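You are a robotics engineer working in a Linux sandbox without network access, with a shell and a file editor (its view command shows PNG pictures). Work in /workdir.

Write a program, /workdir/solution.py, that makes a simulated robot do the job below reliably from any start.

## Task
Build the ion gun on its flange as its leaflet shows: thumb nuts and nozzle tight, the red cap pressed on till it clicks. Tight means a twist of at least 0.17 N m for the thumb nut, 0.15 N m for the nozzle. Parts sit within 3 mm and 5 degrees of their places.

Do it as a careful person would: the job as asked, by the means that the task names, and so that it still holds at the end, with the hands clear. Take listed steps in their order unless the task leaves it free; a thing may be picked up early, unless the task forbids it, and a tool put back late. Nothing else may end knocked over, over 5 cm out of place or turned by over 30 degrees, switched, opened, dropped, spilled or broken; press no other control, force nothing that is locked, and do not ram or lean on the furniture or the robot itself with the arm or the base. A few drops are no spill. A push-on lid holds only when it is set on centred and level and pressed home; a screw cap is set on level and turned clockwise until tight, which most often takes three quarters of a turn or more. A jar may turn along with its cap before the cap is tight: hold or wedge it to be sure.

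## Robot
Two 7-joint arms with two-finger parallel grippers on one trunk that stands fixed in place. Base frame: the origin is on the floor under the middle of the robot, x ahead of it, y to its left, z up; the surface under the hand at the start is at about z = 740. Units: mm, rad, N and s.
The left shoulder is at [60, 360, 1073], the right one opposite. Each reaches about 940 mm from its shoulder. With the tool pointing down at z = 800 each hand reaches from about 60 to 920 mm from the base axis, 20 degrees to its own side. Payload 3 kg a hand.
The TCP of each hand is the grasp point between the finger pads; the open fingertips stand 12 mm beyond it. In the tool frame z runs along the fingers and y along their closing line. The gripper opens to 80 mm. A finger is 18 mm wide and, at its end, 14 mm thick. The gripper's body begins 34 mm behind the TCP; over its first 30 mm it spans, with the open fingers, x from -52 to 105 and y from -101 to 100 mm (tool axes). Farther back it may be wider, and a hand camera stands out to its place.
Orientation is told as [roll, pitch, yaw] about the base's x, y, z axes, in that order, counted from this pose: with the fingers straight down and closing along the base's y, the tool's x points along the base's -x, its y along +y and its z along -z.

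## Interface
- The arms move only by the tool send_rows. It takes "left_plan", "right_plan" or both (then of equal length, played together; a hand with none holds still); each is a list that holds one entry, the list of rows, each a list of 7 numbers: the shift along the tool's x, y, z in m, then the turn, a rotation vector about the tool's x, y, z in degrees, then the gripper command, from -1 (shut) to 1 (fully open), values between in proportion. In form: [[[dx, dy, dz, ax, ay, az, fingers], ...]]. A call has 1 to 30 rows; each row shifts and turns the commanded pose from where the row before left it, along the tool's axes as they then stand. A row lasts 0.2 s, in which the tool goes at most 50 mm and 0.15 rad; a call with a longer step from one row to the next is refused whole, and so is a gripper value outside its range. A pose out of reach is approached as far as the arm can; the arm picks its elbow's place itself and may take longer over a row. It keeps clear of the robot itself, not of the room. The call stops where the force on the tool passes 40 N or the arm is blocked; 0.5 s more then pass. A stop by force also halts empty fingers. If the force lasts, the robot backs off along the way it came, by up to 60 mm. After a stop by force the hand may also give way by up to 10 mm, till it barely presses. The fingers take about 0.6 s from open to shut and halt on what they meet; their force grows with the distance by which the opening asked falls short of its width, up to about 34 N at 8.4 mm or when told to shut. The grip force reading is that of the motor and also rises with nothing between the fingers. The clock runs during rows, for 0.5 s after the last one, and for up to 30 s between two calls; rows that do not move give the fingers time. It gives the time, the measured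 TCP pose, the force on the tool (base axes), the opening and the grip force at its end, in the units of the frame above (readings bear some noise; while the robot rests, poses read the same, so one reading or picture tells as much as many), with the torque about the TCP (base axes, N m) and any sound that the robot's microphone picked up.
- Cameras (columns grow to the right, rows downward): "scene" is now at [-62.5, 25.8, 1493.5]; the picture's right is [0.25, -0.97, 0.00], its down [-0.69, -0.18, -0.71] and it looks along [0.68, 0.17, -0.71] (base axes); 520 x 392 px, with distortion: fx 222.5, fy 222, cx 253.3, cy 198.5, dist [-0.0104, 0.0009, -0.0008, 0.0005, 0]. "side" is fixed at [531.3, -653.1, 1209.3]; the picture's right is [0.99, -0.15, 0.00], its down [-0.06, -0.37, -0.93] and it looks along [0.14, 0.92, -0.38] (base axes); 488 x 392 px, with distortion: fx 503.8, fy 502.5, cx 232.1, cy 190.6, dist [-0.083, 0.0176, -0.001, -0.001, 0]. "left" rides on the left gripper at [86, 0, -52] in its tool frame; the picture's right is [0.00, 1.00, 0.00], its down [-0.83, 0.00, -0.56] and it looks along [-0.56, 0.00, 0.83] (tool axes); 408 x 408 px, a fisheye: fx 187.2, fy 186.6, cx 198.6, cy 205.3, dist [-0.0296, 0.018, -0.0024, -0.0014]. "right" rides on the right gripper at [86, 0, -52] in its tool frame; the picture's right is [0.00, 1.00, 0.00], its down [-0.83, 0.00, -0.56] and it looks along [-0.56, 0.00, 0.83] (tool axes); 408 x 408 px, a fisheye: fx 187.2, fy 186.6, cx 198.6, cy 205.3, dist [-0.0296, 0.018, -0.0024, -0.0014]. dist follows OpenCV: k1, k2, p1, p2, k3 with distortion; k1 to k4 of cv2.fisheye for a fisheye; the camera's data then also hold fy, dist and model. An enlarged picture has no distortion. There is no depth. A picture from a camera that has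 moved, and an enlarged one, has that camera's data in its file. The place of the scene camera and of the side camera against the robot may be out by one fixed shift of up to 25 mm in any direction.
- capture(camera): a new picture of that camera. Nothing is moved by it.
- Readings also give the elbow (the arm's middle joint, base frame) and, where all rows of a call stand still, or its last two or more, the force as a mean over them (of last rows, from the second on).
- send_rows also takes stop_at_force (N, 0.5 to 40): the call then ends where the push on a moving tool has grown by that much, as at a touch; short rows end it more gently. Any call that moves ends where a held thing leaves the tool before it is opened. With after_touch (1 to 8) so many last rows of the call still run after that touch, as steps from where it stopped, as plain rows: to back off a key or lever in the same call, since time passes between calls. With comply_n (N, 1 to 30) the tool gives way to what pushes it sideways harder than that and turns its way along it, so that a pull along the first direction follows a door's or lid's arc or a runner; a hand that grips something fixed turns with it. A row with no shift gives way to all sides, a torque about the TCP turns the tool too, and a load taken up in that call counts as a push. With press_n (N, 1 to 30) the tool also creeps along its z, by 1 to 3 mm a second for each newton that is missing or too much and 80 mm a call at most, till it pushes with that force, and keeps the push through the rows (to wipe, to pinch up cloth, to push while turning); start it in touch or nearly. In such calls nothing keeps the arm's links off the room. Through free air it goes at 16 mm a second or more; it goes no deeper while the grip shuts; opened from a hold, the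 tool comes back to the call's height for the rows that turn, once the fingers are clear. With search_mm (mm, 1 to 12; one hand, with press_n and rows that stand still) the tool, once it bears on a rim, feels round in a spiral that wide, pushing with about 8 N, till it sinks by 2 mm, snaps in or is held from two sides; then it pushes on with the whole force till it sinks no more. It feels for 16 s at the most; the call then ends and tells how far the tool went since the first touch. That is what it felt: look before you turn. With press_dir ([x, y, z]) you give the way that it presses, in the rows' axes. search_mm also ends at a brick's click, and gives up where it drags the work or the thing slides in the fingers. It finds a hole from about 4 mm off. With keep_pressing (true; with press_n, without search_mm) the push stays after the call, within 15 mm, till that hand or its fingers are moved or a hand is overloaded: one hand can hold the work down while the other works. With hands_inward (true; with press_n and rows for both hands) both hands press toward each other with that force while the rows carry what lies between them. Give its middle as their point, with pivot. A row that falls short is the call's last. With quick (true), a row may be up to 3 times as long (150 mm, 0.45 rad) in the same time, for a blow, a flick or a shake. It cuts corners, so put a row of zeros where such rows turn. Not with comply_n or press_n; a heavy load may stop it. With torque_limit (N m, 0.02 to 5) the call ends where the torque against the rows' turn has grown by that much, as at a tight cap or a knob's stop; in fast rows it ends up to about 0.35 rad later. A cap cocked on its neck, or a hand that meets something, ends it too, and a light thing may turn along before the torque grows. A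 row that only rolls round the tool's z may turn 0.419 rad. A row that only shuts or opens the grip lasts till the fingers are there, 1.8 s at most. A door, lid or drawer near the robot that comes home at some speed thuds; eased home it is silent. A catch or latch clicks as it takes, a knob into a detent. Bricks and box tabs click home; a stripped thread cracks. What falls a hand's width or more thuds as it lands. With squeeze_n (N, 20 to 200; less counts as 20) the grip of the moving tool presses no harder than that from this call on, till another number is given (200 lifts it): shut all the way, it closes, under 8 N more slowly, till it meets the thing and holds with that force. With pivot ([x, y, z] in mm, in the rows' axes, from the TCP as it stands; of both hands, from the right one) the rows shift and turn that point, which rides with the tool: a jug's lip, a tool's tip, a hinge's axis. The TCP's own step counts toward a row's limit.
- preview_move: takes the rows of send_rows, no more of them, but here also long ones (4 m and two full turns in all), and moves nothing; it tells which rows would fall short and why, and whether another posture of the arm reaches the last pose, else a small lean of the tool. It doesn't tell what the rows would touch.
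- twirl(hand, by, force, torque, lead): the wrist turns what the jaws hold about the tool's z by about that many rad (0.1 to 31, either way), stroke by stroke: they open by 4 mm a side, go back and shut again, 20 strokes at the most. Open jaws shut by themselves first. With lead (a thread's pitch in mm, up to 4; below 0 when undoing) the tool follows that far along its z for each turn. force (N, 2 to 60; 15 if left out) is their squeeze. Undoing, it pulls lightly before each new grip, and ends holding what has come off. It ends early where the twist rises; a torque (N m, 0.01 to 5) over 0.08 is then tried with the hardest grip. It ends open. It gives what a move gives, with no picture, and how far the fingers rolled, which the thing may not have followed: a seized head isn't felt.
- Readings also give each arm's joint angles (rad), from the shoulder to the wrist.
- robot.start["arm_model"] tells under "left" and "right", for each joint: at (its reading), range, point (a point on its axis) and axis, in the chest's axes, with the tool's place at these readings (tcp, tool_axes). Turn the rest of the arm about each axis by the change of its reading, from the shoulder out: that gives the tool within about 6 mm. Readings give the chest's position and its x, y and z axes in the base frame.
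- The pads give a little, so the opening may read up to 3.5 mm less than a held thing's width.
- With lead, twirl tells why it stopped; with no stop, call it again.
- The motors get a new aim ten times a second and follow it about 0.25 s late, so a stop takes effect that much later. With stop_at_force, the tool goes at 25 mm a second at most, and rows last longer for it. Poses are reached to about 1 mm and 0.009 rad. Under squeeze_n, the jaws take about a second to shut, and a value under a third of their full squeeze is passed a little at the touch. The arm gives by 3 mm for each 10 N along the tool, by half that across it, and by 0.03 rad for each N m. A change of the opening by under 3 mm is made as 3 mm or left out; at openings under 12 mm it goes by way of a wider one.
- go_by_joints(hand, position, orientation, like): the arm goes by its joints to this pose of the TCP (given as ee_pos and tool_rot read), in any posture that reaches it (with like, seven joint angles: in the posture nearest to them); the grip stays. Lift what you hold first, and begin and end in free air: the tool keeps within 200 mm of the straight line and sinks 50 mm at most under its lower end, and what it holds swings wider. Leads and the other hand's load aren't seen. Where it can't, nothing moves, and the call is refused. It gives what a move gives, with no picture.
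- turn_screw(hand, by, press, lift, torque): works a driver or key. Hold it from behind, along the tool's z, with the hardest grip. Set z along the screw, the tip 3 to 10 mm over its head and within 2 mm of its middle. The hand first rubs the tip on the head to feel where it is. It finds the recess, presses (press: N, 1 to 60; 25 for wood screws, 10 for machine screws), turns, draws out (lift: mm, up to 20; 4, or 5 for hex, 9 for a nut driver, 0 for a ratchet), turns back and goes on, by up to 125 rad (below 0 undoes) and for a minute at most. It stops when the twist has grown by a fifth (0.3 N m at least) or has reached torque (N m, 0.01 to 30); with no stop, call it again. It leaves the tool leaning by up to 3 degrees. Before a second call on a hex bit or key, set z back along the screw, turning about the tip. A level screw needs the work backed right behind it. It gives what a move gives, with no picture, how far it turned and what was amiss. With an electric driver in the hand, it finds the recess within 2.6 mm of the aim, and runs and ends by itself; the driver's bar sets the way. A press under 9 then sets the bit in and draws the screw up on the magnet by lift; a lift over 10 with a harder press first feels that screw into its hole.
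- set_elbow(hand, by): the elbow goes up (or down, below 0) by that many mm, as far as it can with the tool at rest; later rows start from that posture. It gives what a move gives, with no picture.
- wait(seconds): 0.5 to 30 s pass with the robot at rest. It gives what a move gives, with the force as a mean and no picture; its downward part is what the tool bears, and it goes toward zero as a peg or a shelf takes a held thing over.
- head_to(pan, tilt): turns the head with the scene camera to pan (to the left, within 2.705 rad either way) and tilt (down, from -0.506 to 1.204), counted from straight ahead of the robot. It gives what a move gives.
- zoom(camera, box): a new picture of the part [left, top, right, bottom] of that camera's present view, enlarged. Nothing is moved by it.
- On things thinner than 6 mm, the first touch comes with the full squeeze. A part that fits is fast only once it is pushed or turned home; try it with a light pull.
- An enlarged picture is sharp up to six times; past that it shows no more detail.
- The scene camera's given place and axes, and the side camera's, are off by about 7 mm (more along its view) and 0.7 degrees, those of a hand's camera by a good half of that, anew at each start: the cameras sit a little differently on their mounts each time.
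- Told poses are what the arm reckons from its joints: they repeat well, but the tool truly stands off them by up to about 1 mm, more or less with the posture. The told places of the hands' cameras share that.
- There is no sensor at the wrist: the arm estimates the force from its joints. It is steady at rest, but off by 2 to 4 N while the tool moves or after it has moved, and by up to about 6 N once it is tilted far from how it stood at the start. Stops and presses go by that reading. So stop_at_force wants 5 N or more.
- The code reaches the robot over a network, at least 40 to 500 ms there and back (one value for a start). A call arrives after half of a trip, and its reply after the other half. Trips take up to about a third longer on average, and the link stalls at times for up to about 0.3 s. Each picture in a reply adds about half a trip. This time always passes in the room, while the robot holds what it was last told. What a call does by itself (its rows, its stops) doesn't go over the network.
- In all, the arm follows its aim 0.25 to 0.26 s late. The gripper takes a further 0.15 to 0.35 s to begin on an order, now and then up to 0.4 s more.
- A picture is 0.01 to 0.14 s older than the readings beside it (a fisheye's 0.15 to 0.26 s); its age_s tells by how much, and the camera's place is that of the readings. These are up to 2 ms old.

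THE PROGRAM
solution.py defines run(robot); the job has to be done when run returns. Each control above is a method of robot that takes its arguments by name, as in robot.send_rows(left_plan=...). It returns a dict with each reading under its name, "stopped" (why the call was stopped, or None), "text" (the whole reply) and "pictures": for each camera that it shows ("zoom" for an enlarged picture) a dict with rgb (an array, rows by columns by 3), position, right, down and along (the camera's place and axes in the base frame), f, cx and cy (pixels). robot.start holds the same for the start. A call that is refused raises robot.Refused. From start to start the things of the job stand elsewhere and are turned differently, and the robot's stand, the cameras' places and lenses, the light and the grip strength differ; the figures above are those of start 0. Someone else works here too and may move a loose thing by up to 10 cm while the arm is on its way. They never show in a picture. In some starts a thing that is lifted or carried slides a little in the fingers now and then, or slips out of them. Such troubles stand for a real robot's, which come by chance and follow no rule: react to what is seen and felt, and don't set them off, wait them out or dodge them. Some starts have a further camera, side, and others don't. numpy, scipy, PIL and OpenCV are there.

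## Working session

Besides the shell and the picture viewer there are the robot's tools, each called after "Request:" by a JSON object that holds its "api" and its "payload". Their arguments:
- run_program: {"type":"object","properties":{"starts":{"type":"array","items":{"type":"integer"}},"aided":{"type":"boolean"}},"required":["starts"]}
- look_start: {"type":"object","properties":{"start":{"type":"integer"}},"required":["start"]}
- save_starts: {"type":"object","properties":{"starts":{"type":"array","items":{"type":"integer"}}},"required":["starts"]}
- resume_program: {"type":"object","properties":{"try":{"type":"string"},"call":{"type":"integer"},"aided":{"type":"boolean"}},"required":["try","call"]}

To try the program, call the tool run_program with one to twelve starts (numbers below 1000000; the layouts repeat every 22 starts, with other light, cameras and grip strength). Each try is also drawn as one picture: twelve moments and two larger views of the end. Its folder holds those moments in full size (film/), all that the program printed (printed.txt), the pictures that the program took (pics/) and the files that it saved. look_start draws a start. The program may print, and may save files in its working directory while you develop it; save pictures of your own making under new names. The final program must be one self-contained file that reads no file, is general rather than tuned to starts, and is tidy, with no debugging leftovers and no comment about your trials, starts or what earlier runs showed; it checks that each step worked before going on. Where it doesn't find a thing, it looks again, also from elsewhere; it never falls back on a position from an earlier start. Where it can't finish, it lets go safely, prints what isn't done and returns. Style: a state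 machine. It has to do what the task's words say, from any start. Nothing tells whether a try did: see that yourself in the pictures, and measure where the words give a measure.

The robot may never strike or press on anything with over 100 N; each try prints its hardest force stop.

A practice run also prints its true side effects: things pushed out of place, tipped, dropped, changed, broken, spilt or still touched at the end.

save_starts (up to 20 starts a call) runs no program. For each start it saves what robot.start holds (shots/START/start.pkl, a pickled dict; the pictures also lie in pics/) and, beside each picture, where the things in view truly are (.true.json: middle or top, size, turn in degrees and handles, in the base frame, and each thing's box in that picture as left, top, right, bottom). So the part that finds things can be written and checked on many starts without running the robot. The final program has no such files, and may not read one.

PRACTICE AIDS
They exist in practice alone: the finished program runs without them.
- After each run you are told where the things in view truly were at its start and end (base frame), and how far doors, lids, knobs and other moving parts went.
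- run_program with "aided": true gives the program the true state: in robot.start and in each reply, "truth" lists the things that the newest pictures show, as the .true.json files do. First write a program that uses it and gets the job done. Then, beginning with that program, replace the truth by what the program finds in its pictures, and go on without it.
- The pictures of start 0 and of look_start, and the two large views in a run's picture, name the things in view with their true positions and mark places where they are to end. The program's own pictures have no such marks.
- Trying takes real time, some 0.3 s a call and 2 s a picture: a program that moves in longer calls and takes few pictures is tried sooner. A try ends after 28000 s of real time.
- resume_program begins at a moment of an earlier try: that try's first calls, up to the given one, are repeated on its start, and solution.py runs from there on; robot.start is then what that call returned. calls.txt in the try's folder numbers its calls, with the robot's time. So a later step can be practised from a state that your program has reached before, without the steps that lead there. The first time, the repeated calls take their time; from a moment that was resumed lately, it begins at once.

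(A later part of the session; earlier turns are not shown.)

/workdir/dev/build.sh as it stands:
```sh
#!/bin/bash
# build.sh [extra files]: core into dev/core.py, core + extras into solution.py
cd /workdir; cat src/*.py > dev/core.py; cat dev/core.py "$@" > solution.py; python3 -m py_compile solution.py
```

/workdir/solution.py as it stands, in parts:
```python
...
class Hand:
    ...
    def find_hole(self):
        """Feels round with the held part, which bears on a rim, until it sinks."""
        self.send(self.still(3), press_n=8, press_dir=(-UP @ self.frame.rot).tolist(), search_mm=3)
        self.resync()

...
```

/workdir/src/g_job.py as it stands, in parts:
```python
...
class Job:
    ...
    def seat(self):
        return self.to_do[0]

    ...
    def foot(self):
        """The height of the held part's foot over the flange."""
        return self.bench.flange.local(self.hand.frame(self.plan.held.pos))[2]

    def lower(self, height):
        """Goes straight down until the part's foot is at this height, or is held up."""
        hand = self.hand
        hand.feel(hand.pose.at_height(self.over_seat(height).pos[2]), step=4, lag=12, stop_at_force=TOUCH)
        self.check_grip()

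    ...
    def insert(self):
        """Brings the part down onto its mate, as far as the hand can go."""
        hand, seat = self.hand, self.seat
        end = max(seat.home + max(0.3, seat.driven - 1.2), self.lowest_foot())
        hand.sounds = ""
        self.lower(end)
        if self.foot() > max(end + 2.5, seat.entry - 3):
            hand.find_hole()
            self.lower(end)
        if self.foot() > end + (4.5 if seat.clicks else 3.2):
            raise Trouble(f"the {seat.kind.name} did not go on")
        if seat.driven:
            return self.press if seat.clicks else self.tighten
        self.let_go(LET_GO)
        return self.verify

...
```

Request:
{"api": "run_program", "payload": {"starts": [116,54,119,120,121,122,123,124,125,126]}}

```text
start 116: the program ran to its end; ended at 1819 s after 1153 calls; force stops 0; side effects: none; picture: runs/033_start116/film.png
truly, at the start (base frame, mm): ring magnet middle [610.0, 274.0, 757.0], turned -66.0 degrees; cathode middle [598.0, 225.0, 757.0], turned -167.0 degrees; long spacer middle [601.0, 16.0, 764.0], turned -16.0 degrees; long spacer middle [574.0, -138.0, 764.0], turned -44.0 degrees; long spacer middle [818.0, -166.0, 764.0], turned -116.0 degrees; anode plate middle [688.0, 228.0, 759.0], turned -108.0 degrees; medium spacer middle [568.0, 13.0, 748.0], turned 164.0 degrees; medium spacer middle [545.0, -242.0, 748.0], turned -52.0 degrees; medium spacer middle [783.0, -148.0, 760.0], turned -95.0 degrees; extractor plate middle [805.0, 249.0, 758.0], turned -95.0 degrees; short spacer middle [698.0, -324.0, 746.0], turned -175.0 degrees; short spacer middle [779.0, -317.0, 746.0], turned -97.0 degrees; short spacer middle [554.0, -301.0, 746.0], turned 147.0 degrees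; front plate middle [790.0, 130.0, 758.0], turned -95.0 degrees; aperture insert middle [676.0, 350.0, 748.0], turned -178.0 degrees; thumb nut middle [645.0, -175.0, 762.0], turned -124.0 degrees
truly, at the end (base frame, mm): ring magnet middle [711.0, 11.0, 775.0], turned -41.0 degrees; cathode middle [711.0, 11.0, 785.0], turned -175.0 degrees; long spacer middle [695.0, 46.0, 782.0], turned -23.0 degrees; long spacer middle [749.0, 7.0, 782.0], turned -50.0 degrees; long spacer middle [689.0, -20.0, 782.0], turned -121.0 degrees; anode plate middle [720.0, 10.0, 801.0], turned -96.0 degrees; medium spacer middle [689.0, -19.0, 804.0], turned 127.0 degrees; medium spacer middle [696.0, 46.0, 804.0], turned -52.0 degrees; medium spacer middle [749.0, 7.0, 804.0], turned -102.0 degrees; extractor plate middle [720.0, 11.0, 819.0], turned -96.0 degrees; short spacer middle [689.0, -20.0, 821.0], turned -142.0 degrees; short spacer middle [749.0, 7.0, 821.0], turned -55.0 degrees; short spacer middle [696.0, 46.0, 821.0], turned 142.0 degrees; front plate middle [720.0, 9.0, 834.0], turned -96.0 degrees; aperture insert middle [711.0, 11.0, 842.0], turned 73.0 degrees; thumb nut middle [749.0, 7.0, 840.0], turned -171.0 degrees
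Setback: the cathode is not seen where it was
Setback: the long spacer did not go on
Setback: the left hand was stopped: stopped in row 3 (left hand): the held thing left the tool; the commanded pose is now the measured one
The aperture insert has slipped out of the fingers.
The ion gun is built.
left 0

start 54: the program ran to its end; ended at 1446 s after 1021 calls; force stops 0; side effects: none; picture: runs/033_start54/film.png
truly, at the start (base frame, mm): ring magnet middle [700.0, 87.0, 757.0], turned -176.0 degrees; cathode middle [575.0, 23.0, 757.0], turned -169.0 degrees; long spacer middle [652.0, 129.0, 764.0], turned 21.0 degrees; long spacer middle [602.0, -144.0, 764.0], turned -109.0 degrees; long spacer middle [798.0, -197.0, 764.0], turned -22.0 degrees; anode plate middle [606.0, 255.0, 759.0], turned 165.0 degrees; medium spacer middle [604.0, 103.0, 760.0], turned 134.0 degrees; medium spacer middle [638.0, -179.0, 760.0], turned -14.0 degrees; medium spacer middle [839.0, -233.0, 748.0], turned -4.0 degrees; extractor plate middle [798.0, 204.0, 758.0], turned -96.0 degrees; short spacer middle [718.0, -310.0, 758.0], turned 7.0 degrees; short spacer middle [735.0, -211.0, 758.0], turned 109.0 degrees; short spacer middle [602.0, -243.0, 758.0], turned -80.0 degrees; front plate middle [780.0, 86.0, 758.0], turned -96.0 degrees; aperture insert middle [547.0, 182.0, 747.0], turned -157.0 degrees; thumb nut middle [577.0, -358.0, 750.0], turned -138.0 degrees
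truly, at the end (base frame, mm): ring magnet middle [698.0, -32.0, 775.0], turned -155.0 degrees; cathode middle [698.0, -32.0, 785.0], turned -161.0 degrees; long spacer middle [684.0, 3.0, 782.0], turned 18.0 degrees; long spacer middle [736.0, -36.0, 782.0], turned -117.0 degrees; long spacer middle [675.0, -62.0, 782.0], turned -25.0 degrees; anode plate middle [693.0, -38.0, 801.0], turned 143.0 degrees; medium spacer middle [683.0, 3.0, 804.0], turned -175.0 degrees; medium spacer middle [736.0, -36.0, 804.0], turned -5.0 degrees; medium spacer middle [675.0, -62.0, 804.0], turned 20.0 degrees; extractor plate middle [708.0, -32.0, 819.0], turned -97.0 degrees; short spacer middle [736.0, -37.0, 821.0], turned 37.0 degrees; short spacer middle [683.0, 4.0, 821.0], turned 109.0 degrees; short spacer middle [675.0, -62.0, 821.0], turned -86.0 degrees; front plate middle [708.0, -32.0, 834.0], turned -97.0 degrees; aperture insert middle [699.0, -31.0, 842.0], turned -125.0 degrees; thumb nut middle [675.0, -62.0, 840.0], turned -26.0 degrees
Setback: the ring magnet is not seen where it was
Setback: the short spacer did not go on
Setback: the right hand was stopped: stopped in row 8 (right hand): the held thing left the tool; the commanded pose is now the measured one
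The thumb nut has slipped out of the fingers.
The ion gun is built.
left 0

start 119: the program ran to its end; ended at 1698 s after 1046 calls; force stops 0; side effects: none; picture: runs/033_start119/film.png
truly, at the start (base frame, mm): ring magnet middle [750.0, 219.0, 757.0], turned -146.0 degrees; cathode middle [740.0, 170.0, 757.0], turned -128.0 degrees; long spacer middle [611.0, -37.0, 752.0], turned 108.0 degrees; long spacer middle [651.0, -40.0, 764.0], turned 106.0 degrees; long spacer middle [833.0, -92.0, 764.0], turned -129.0 degrees; anode plate middle [630.0, 347.0, 759.0], turned 172.0 degrees; medium spacer middle [606.0, 215.0, 748.0], turned 127.0 degrees; medium spacer middle [623.0, 143.0, 760.0], turned -5.0 degrees; medium spacer middle [889.0, -81.0, 760.0], turned 127.0 degrees; extractor plate middle [828.0, 310.0, 758.0], turned -89.0 degrees; short spacer middle [798.0, -116.0, 758.0], turned 130.0 degrees; short spacer middle [709.0, -153.0, 758.0], turned -131.0 degrees; short spacer middle [840.0, -259.0, 746.0], turned 83.0 degrees; front plate middle [825.0, 190.0, 758.0], turned -89.0 degrees; aperture insert middle [609.0, 268.0, 747.0], turned -117.0 degrees; thumb nut middle [708.0, -215.0, 762.0], turned 161.0 degrees
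truly, at the end (base frame, mm): ring magnet middle [757.0, 64.0, 775.0], turned -162.0 degrees; cathode middle [757.0, 65.0, 785.0], turned -129.0 degrees; long spacer middle [737.0, 32.0, 782.0], turned 86.0 degrees; long spacer middle [794.0, 64.0, 782.0], turned 105.0 degrees; long spacer middle [738.0, 98.0, 782.0], turned -156.0 degrees; anode plate middle [752.0, 57.0, 801.0], turned 150.0 degrees; medium spacer middle [737.0, 31.0, 804.0], turned 159.0 degrees; medium spacer middle [795.0, 64.0, 804.0], turned -65.0 degrees; medium spacer middle [738.0, 98.0, 804.0], turned 65.0 degrees; extractor plate middle [766.0, 64.0, 818.0], turned -90.0 degrees; short spacer middle [738.0, 97.0, 821.0], turned 173.0 degrees; short spacer middle [795.0, 64.0, 821.0], turned 167.0 degrees; short spacer middle [737.0, 32.0, 821.0], turned 84.0 degrees; front plate middle [767.0, 65.0, 834.0], turned -91.0 degrees; aperture insert middle [757.0, 65.0, 842.0], turned -177.0 degrees; thumb nut middle [738.0, 98.0, 840.0], turned 10.0 degrees
The ion gun is built.
left 0

start 120: the program ran to its end; ended at 1318 s after 943 calls; force stops 0; side effects: gun aperture on the floor; picture: runs/033_start120/film.png
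truly, at the start (base frame, mm): ring magnet middle [700.0, 88.0, 757.0], turned -176.0 degrees; cathode middle [575.0, 23.0, 757.0], turned -169.0 degrees; long spacer middle [652.0, 129.0, 764.0], turned 21.0 degrees; long spacer middle [602.0, -143.0, 764.0], turned -109.0 degrees; long spacer middle [798.0, -196.0, 764.0], turned -22.0 degrees; anode plate middle [606.0, 255.0, 759.0], turned 165.0 degrees; medium spacer middle [604.0, 104.0, 760.0], turned 134.0 degrees; medium spacer middle [638.0, -179.0, 760.0], turned -14.0 degrees; medium spacer middle [839.0, -233.0, 748.0], turned -4.0 degrees; extractor plate middle [798.0, 205.0, 758.0], turned -96.0 degrees; short spacer middle [718.0, -310.0, 758.0], turned 7.0 degrees; short spacer middle [735.0, -211.0, 758.0], turned 109.0 degrees; short spacer middle [602.0, -243.0, 758.0], turned -80.0 degrees; front plate middle [780.0, 86.0, 758.0], turned -96.0 degrees; aperture insert middle [546.0, 183.0, 747.0], turned -157.0 degrees; thumb nut middle [577.0, -358.0, 750.0], turned -138.0 degrees
truly, at the end (base frame, mm): ring magnet middle [698.0, -32.0, 775.0], turned -166.0 degrees; cathode middle [698.0, -32.0, 785.0], turned -175.0 degrees; long spacer middle [735.0, -35.0, 782.0], turned 25.0 degrees; long spacer middle [682.0, 3.0, 782.0], turned -115.0 degrees; long spacer middle [675.0, -62.0, 782.0], turned -23.0 degrees; anode plate middle [692.0, -40.0, 801.0], turned 144.0 degrees; medium spacer middle [682.0, 3.0, 804.0], turned -174.0 degrees; medium spacer middle [736.0, -36.0, 804.0], turned -4.0 degrees; medium spacer middle [676.0, -62.0, 804.0], turned 21.0 degrees; extractor plate middle [707.0, -32.0, 819.0], turned -96.0 degrees; short spacer middle [736.0, -36.0, 821.0], turned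 33.0 degrees; short spacer middle [682.0, 4.0, 821.0], turned 103.0 degrees; short spacer middle [675.0, -63.0, 821.0], turned -84.0 degrees; front plate middle [707.0, -33.0, 834.0], turned -96.0 degrees; aperture insert middle [542.0, 36.0, 7.0], turned -149.0 degrees; thumb nut middle [682.0, 3.0, 840.0], turned -177.0 degrees
Setback: the cathode is not seen where it was
Setback: the right hand was stopped: stopped in row 4 (right hand): the held thing left the tool; the commanded pose is now the measured one
The aperture insert has slipped out of the fingers.
left 3

start 121: the program ran to its end; ended at 1762 s after 1056 calls; force stops 0; side effects: none; picture: runs/033_start121/film.png
truly, at the start (base frame, mm): ring magnet middle [596.0, 122.0, 757.0], turned -2.0 degrees; cathode middle [731.0, 318.0, 757.0], turned 47.0 degrees; long spacer middle [597.0, -23.0, 764.0], turned -73.0 degrees; long spacer middle [677.0, 264.0, 764.0], turned 95.0 degrees; long spacer middle [852.0, -58.0, 752.0], turned 35.0 degrees; anode plate middle [626.0, 382.0, 759.0], turned 151.0 degrees; medium spacer middle [557.0, -196.0, 748.0], turned 116.0 degrees; medium spacer middle [652.0, 35.0, 760.0], turned -57.0 degrees; medium spacer middle [793.0, -46.0, 760.0], turned -93.0 degrees; extractor plate middle [803.0, 352.0, 758.0], turned -93.0 degrees; short spacer middle [779.0, -216.0, 746.0], turned 177.0 degrees; short spacer middle [657.0, -72.0, 758.0], turned 173.0 degrees; short spacer middle [644.0, -226.0, 746.0], turned 111.0 degrees; front plate middle [792.0, 233.0, 758.0], turned -93.0 degrees; aperture insert middle [572.0, 236.0, 747.0], turned -101.0 degrees; thumb nut middle [828.0, -133.0, 762.0], turned -112.0 degrees
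truly, at the end (base frame, mm): ring magnet middle [715.0, 111.0, 775.0], turned -5.0 degrees; cathode middle [716.0, 111.0, 785.0], turned -16.0 degrees; long spacer middle [754.0, 109.0, 782.0], turned -77.0 degrees; long spacer middle [699.0, 145.0, 782.0], turned 94.0 degrees; long spacer middle [694.0, 80.0, 782.0], turned 6.0 degrees; anode plate middle [710.0, 104.0, 801.0], turned 146.0 degrees; medium spacer middle [699.0, 145.0, 804.0], turned 173.0 degrees; medium spacer middle [753.0, 109.0, 804.0], turned -45.0 degrees; medium spacer middle [694.0, 80.0, 804.0], turned -99.0 degrees; extractor plate middle [725.0, 111.0, 818.0], turned -94.0 degrees; short spacer middle [695.0, 80.0, 821.0], turned 176.0 degrees; short spacer middle [754.0, 108.0, 821.0], turned 170.0 degrees; short spacer middle [699.0, 145.0, 821.0], turned 97.0 degrees; front plate middle [725.0, 111.0, 834.0], turned -94.0 degrees; aperture insert middle [716.0, 111.0, 842.0], turned -165.0 degrees; thumb nut middle [699.0, 145.0, 840.0], turned -147.0 degrees
The ion gun is built.
left 0

start 122: the program ran to its end; ended at 1530 s after 1072 calls; force stops 0; side effects: none; picture: runs/033_start122/film.png
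truly, at the start (base frame, mm): ring magnet middle [598.0, 158.0, 753.0], turned 84.0 degrees; cathode middle [743.0, 383.0, 757.0], turned -160.0 degrees; long spacer middle [688.0, 174.0, 764.0], turned 21.0 degrees; long spacer middle [612.0, 202.0, 764.0], turned -37.0 degrees; long spacer middle [875.0, -99.0, 752.0], turned 118.0 degrees; anode plate middle [662.0, 414.0, 758.0], turned -76.0 degrees; medium spacer middle [581.0, 48.0, 748.0], turned 10.0 degrees; medium spacer middle [595.0, -38.0, 760.0], turned 110.0 degrees; medium spacer middle [785.0, -103.0, 760.0], turned 54.0 degrees; extractor plate middle [834.0, 325.0, 758.0], turned -96.0 degrees; short spacer middle [591.0, -91.0, 758.0], turned -172.0 degrees; short spacer middle [685.0, -86.0, 758.0], turned -42.0 degrees; short spacer middle [747.0, -198.0, 758.0], turned -134.0 degrees; front plate middle [817.0, 206.0, 758.0], turned -96.0 degrees; aperture insert middle [761.0, 289.0, 759.0], turned 105.0 degrees; thumb nut middle [816.0, -239.0, 750.0], turned -167.0 degrees
truly, at the end (base frame, mm): ring magnet middle [735.0, 90.0, 775.0], turned 142.0 degrees; cathode middle [735.0, 90.0, 785.0], turned -167.0 degrees; long spacer middle [773.0, 84.0, 782.0], turned 28.0 degrees; long spacer middle [720.0, 124.0, 782.0], turned -45.0 degrees; long spacer middle [712.0, 59.0, 782.0], turned 100.0 degrees; anode plate middle [744.0, 89.0, 801.0], turned -97.0 degrees; medium spacer middle [712.0, 60.0, 804.0], turned 32.0 degrees; medium spacer middle [721.0, 124.0, 804.0], turned 124.0 degrees; medium spacer middle [772.0, 84.0, 804.0], turned -23.0 degrees; extractor plate middle [745.0, 89.0, 819.0], turned -97.0 degrees; short spacer middle [712.0, 60.0, 821.0], turned -178.0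 degrees; short spacer middle [721.0, 125.0, 821.0], turned 25.0 degrees; short spacer middle [773.0, 84.0, 821.0], turned -170.0 degrees; front plate middle [744.0, 88.0, 834.0], turned -98.0 degrees; aperture insert middle [734.0, 89.0, 842.0], turned 97.0 degrees; thumb nut middle [712.0, 59.0, 840.0], turned -178.0 degrees
Setback: the long spacer is not seen where it was
The red cap is not home yet.
The ion gun is built.
left 0

start 123: the program ran to its end; ended at 1444 s after 1010 calls; force stops 0; side effects: none; picture: runs/033_start123/film.png
truly, at the start (base frame, mm): ring magnet middle [772.0, 375.0, 745.0], turned -98.0 degrees; cathode middle [641.0, 373.0, 745.0], turned -142.0 degrees; long spacer middle [620.0, -19.0, 764.0], turned -108.0 degrees; long spacer middle [569.0, -174.0, 752.0], turned 17.0 degrees; long spacer middle [804.0, -58.0, 764.0], turned -92.0 degrees; anode plate middle [663.0, 242.0, 759.0], turned 113.0 degrees; medium spacer middle [608.0, -120.0, 760.0], turned 13.0 degrees; medium spacer middle [768.0, -114.0, 760.0], turned 58.0 degrees; medium spacer middle [802.0, -106.0, 760.0], turned -92.0 degrees; extractor plate middle [804.0, 293.0, 758.0], turned -92.0 degrees; short spacer middle [874.0, -265.0, 746.0], turned -81.0 degrees; short spacer middle [777.0, -161.0, 758.0], turned 121.0 degrees; short spacer middle [827.0, -176.0, 758.0], turned -60.0 degrees; front plate middle [795.0, 173.0, 758.0], turned -92.0 degrees; aperture insert middle [586.0, 310.0, 747.0], turned 17.0 degrees; thumb nut middle [671.0, -208.0, 762.0], turned 123.0 degrees
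truly, at the end (base frame, mm): ring magnet middle [722.0, 50.0, 775.0], turned -72.0 degrees; cathode middle [722.0, 49.0, 785.0], turned -116.0 degrees; long spacer middle [760.0, 48.0, 782.0], turned -103.0 degrees; long spacer middle [701.0, 18.0, 782.0], turned -29.0 degrees; long spacer middle [704.0, 83.0, 782.0], turned -78.0 degrees; anode plate middle [717.0, 43.0, 801.0], turned 147.0 degrees; medium spacer middle [759.0, 48.0, 804.0], turned 9.0 degrees; medium spacer middle [705.0, 83.0, 804.0], turned 40.0 degrees; medium spacer middle [701.0, 18.0, 804.0], turned -80.0 degrees; extractor plate middle [731.0, 49.0, 818.0], turned -93.0 degrees; short spacer middle [701.0, 18.0, 821.0], turned -126.0 degrees; short spacer middle [759.0, 47.0, 821.0], turned 45.0 degrees; short spacer middle [704.0, 84.0, 821.0], turned -63.0 degrees; front plate middle [732.0, 49.0, 834.0], turned -93.0 degrees; aperture insert middle [722.0, 49.0, 842.0], turned -48.0 degrees; thumb nut middle [760.0, 48.0, 840.0], turned 16.0 degrees
The ion gun is built.
left 0

start 124: the program ran to its end; ended at 1458 s after 1006 calls; force stops 0; side effects: none; picture: runs/033_start124/film.png
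truly, at the start (base frame, mm): ring magnet middle [561.0, 325.0, 757.0], turned -116.0 degrees; cathode middle [692.0, 191.0, 757.0], turned 179.0 degrees; long spacer middle [610.0, 61.0, 764.0], turned 110.0 degrees; long spacer middle [623.0, -25.0, 764.0], turned 60.0 degrees; long spacer middle [821.0, -83.0, 764.0], turned 11.0 degrees; anode plate middle [640.0, 315.0, 759.0], turned -174.0 degrees; medium spacer middle [576.0, -36.0, 760.0], turned 8.0 degrees; medium spacer middle [547.0, 2.0, 746.0], turned -117.0 degrees; medium spacer middle [788.0, -81.0, 760.0], turned -88.0 degrees; extractor plate middle [762.0, 317.0, 758.0], turned -88.0 degrees; short spacer middle [591.0, -203.0, 758.0], turned -97.0 degrees; short spacer middle [603.0, -290.0, 746.0], turned -39.0 degrees; short spacer middle [853.0, -142.0, 746.0], turned -161.0 degrees; front plate middle [762.0, 197.0, 758.0], turned -88.0 degrees; aperture insert middle [713.0, 389.0, 747.0], turned 54.0 degrees; thumb nut middle [864.0, -242.0, 750.0], turned -45.0 degrees
truly, at the end (base frame, mm): ring magnet middle [697.0, 69.0, 775.0], turned -70.0 degrees; cathode middle [697.0, 69.0, 785.0], turned -106.0 degrees; long spacer middle [678.0, 102.0, 782.0], turned 111.0 degrees; long spacer middle [734.0, 69.0, 782.0], turned 43.0 degrees; long spacer middle [678.0, 36.0, 782.0], turned 2.0 degrees; anode plate middle [692.0, 61.0, 801.0], turned 151.0 degrees; medium spacer middle [735.0, 70.0, 804.0], turned 12.0 degrees; medium spacer middle [678.0, 35.0, 804.0], turned 165.0 degrees; medium spacer middle [677.0, 102.0, 804.0], turned -86.0 degrees; extractor plate middle [706.0, 70.0, 819.0], turned -89.0 degrees; short spacer middle [734.0, 70.0, 821.0], turned -91.0 degrees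; short spacer middle [678.0, 101.0, 821.0], turned -38.0 degrees; short spacer middle [678.0, 36.0, 821.0], turned -153.0 degrees; front plate middle [706.0, 69.0, 834.0], turned -89.0 degrees; aperture insert middle [696.0, 69.0, 842.0], turned 85.0 degrees; thumb nut middle [678.0, 36.0, 840.0], turned -79.0 degrees
The red cap is not home yet.
The ion gun is built.
left 0

start 125: the program ran to its end; ended at 1618 s after 1167 calls; force stops 0; side effects: none; picture: runs/033_start125/film.png
truly, at the start (base frame, mm): ring magnet middle [534.0, 398.0, 753.0], turned -132.0 degrees; cathode middle [628.0, -2.0, 757.0], turned -8.0 degrees; long spacer middle [543.0, 214.0, 752.0], turned 131.0 degrees; long spacer middle [545.0, 98.0, 746.0], turned -84.0 degrees; long spacer middle [866.0, -11.0, 752.0], turned 0.0 degrees; anode plate middle [562.0, 306.0, 759.0], turned -153.0 degrees; medium spacer middle [613.0, 162.0, 760.0], turned -103.0 degrees; medium spacer middle [629.0, 35.0, 760.0], turned -10.0 degrees; medium spacer middle [844.0, -48.0, 760.0], turned -4.0 degrees; extractor plate middle [754.0, 375.0, 758.0], turned -84.0 degrees; short spacer middle [863.0, -236.0, 746.0], turned -20.0 degrees; short spacer middle [766.0, -227.0, 746.0], turned -72.0 degrees; short spacer middle [699.0, -262.0, 746.0], turned -125.0 degrees; front plate middle [761.0, 255.0, 758.0], turned -84.0 degrees; aperture insert middle [646.0, 284.0, 759.0], turned -106.0 degrees; thumb nut middle [630.0, -229.0, 750.0], turned 155.0 degrees
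truly, at the end (base frame, mm): ring magnet middle [704.0, 124.0, 775.0], turned 144.0 degrees; cathode middle [704.0, 124.0, 785.0], turned 40.0 degrees; long spacer middle [742.0, 127.0, 782.0], turned 135.0 degrees; long spacer middle [688.0, 90.0, 782.0], turned 48.0 degrees; long spacer middle [682.0, 155.0, 782.0], turned -16.0 degrees; anode plate middle [700.0, 115.0, 801.0], turned 154.0 degrees; medium spacer middle [683.0, 156.0, 804.0], turned -98.0 degrees; medium spacer middle [742.0, 127.0, 804.0], turned -64.0 degrees; medium spacer middle [688.0, 89.0, 804.0], turned -5.0 degrees; extractor plate middle [713.0, 124.0, 818.0], turned -85.0 degrees; short spacer middle [688.0, 89.0, 821.0], turned 21.0 degrees; short spacer middle [682.0, 156.0, 821.0], turned -65.0 degrees; short spacer middle [742.0, 127.0, 821.0], turned -134.0 degrees; front plate middle [714.0, 124.0, 834.0], turned -86.0 degrees; aperture insert middle [704.0, 123.0, 842.0], turned -102.0 degrees; thumb nut middle [683.0, 155.0, 840.0], turned 112.0 degrees
Setback: the short spacer is not seen where it was
The ion gun is built.
left 0

start 126: the program ran to its end; ended at 2169 s after 1182 calls; force stops 0; side effects: none; picture: runs/033_start126/film.png
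truly, at the start (base frame, mm): ring magnet middle [609.0, 231.0, 745.0], turned 27.0 degrees; cathode middle [740.0, 157.0, 757.0], turned -162.0 degrees; long spacer middle [584.0, 75.0, 746.0], turned 82.0 degrees; long spacer middle [580.0, -74.0, 752.0], turned 82.0 degrees; long spacer middle [813.0, -67.0, 764.0], turned -96.0 degrees; anode plate middle [706.0, 362.0, 760.0], turned 128.0 degrees; medium spacer middle [659.0, 79.0, 760.0], turned -150.0 degrees; medium spacer middle [596.0, -41.0, 760.0], turned -89.0 degrees; medium spacer middle [887.0, -126.0, 748.0], turned 176.0 degrees; extractor plate middle [841.0, 282.0, 758.0], turned -96.0 degrees; short spacer middle [673.0, -195.0, 758.0], turned -32.0 degrees; short spacer middle [759.0, -337.0, 746.0], turned -45.0 degrees; short spacer middle [582.0, -324.0, 746.0], turned 102.0 degrees; front plate middle [823.0, 163.0, 758.0], turned -96.0 degrees; aperture insert middle [839.0, 387.0, 747.0], turned 95.0 degrees; thumb nut middle [675.0, -307.0, 750.0], turned 94.0 degrees
truly, at the end (base frame, mm): ring magnet middle [741.0, 46.0, 775.0], turned -40.0 degrees; cathode middle [740.0, 46.0, 785.0], turned 170.0 degrees; long spacer middle [717.0, 17.0, 782.0], turned -142.0 degrees; long spacer middle [726.0, 82.0, 782.0], turned 92.0 degrees; long spacer middle [778.0, 41.0, 782.0], turned -113.0 degrees; anode plate middle [734.0, 39.0, 801.0], turned 142.0 degrees; medium spacer middle [778.0, 41.0, 804.0], turned -159.0 degrees; medium spacer middle [726.0, 81.0, 804.0], turned -83.0 degrees; medium spacer middle [717.0, 16.0, 804.0], turned 144.0 degrees; extractor plate middle [750.0, 46.0, 819.0], turned -98.0 degrees; short spacer middle [778.0, 42.0, 821.0], turned -80.0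 degrees; short spacer middle [717.0, 16.0, 821.0], turned -52.0 degrees; short spacer middle [726.0, 81.0, 821.0], turned 94.0 degrees; front plate middle [750.0, 45.0, 834.0], turned -98.0 degrees; aperture insert middle [741.0, 46.0, 842.0], turned -139.0 degrees; thumb nut middle [778.0, 41.0, 840.0], turned 45.0 degrees
Setback: the cathode is not seen where it was
The thumb nut is not home yet.
The ion gun is built.
left 0
```

```bash
cd /workdir; dev/build.sh; for s in 116 54 119 120 121 122 123 124 125 126; do echo "== $s"; grep -B4 -A2 "STOP" runs/033_start$s/dev.txt | grep -B4 -A2 -i "STOP.*force" | cut -c1-230; done
```

```text
== 116
[211 t283 l] aim cpu 96 wall 654 
    flange True [0.3  0.02 0.  ] 0.03
    held [-0.04 -0.16 -0.23] [ 0.   -0.26  0.31] w 12.2
[218 t291 l] insert cpu 96 wall 671 
    STOP stopped in row 8 (left hand): the force on the tool changed by as much as was asked; the commanded pose now li F [1.5 0.5 0.3] w 12.2
    lower to 13.2: foot 54.3 off [0.33 0.35] F [1.5 0.5 0.3]
Setback: the long spacer did not go on
== 54
[501 t604 r] aim cpu 108 wall 1298 
    flange True [ 0.63 -0.12  0.  ] 0.57
    held [-0.02  0.17  0.1 ] [ 0.   -0.3  -0.12] w 12.7
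[508 t610 r] insert cpu 108 wall 1312 
    STOP stopped in row 9 (right hand): the force on the tool changed by as much as was asked; the commanded pose now l F [-1.4  0.2 -1. ] w 12.3
    lower to 45.1: foot 55.0 off [ 0.09 -0.34] F [-1.4  0.2 -1. ]
Setback: the short spacer did not go on
== 119
== 120
== 121
== 122
== 123
== 124
[956 t1384 r] aim cpu 144 wall 3143 
    flange True [-0.39  0.66  0.  ] -1.35
    held [ 0.22 -0.    0.37] [-0.   -0.   -0.01] w 12.9
[963 t1394 r] insert cpu 144 wall 3157 
    STOP stopped in row 5 (right hand): the force on the tool changed by as much as was asked; the commanded pose now l F [-0.8 -1.7  2.4] w 12.9
    lower to 5.3: foot 6.8 off [-0.51 -0.02] F [-0.8 -1.7  2.4]
[964 t1395 r] press cpu 144 wall 3164 foot 6.8 F [-0.8 -1.7  2.4]
== 125
[173 t204 l] aim cpu 76 wall 562 
    flange True [ 0.72 -0.48  0.  ] -0.01
    held [ 0.08 -0.06  0.45] [-0.02  0.12 -0.12] w 16.7
[180 t213 l] insert cpu 76 wall 580 
    STOP stopped in row 5 (left hand): the force on the tool changed by as much as was asked; the commanded pose now li F [ 0.2 -0.3  1. ] w 16.7
    lower to 10.3: foot 12.0 off [-0.11  0.27] F [ 0.2 -0.3  1. ]
[184 t219 l] verify cpu 76 wall 598 
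--
[262 t329 l] aim cpu 88 wall 791 
    flange True [ 0.78 -0.73  0.  ] -0.27
    held [-0.02 -0.19  0.42] [ 0.   -0.2  -0.09] w 13.3
[269 t335 l] insert cpu 88 wall 803 
    STOP stopped in row 5 (left hand): the force on the tool changed by as much as was asked; the commanded pose now li F [-0.2 -0.1  0.3] w 13.3
    lower to 13.6: foot 70.1 off [ 1.2  -0.33] F [-0.2 -0.1  0.3]
    STOP stopped in row 3 (left hand): it sank and bears again, or is held from two sides; the commanded pose is now th F [-0.8 -0.2  1.7] w 13.3
--
[1138 t1581 l] aim cpu 172 wall 3492 
    flange True [ 0.64 -0.33  0.  ] -1.39
    held [-0.73  0.19  0.82] [ 0.01  0.14 -0.01] w 12.7
[1145 t1591 l] insert cpu 173 wall 3506 
    STOP stopped in row 5 (left hand): the force on the tool changed by as much as was asked; the commanded pose now li F [ 0.7 -1.   1.9] w 12.7
    lower to 5.3: foot 5.7 off [-0.4  -0.27] F [ 0.7 -1.   1.9]
[1146 t1592 l] press cpu 173 wall 3514 foot 5.7 F [ 0.7 -1.   1.9]
== 126
```

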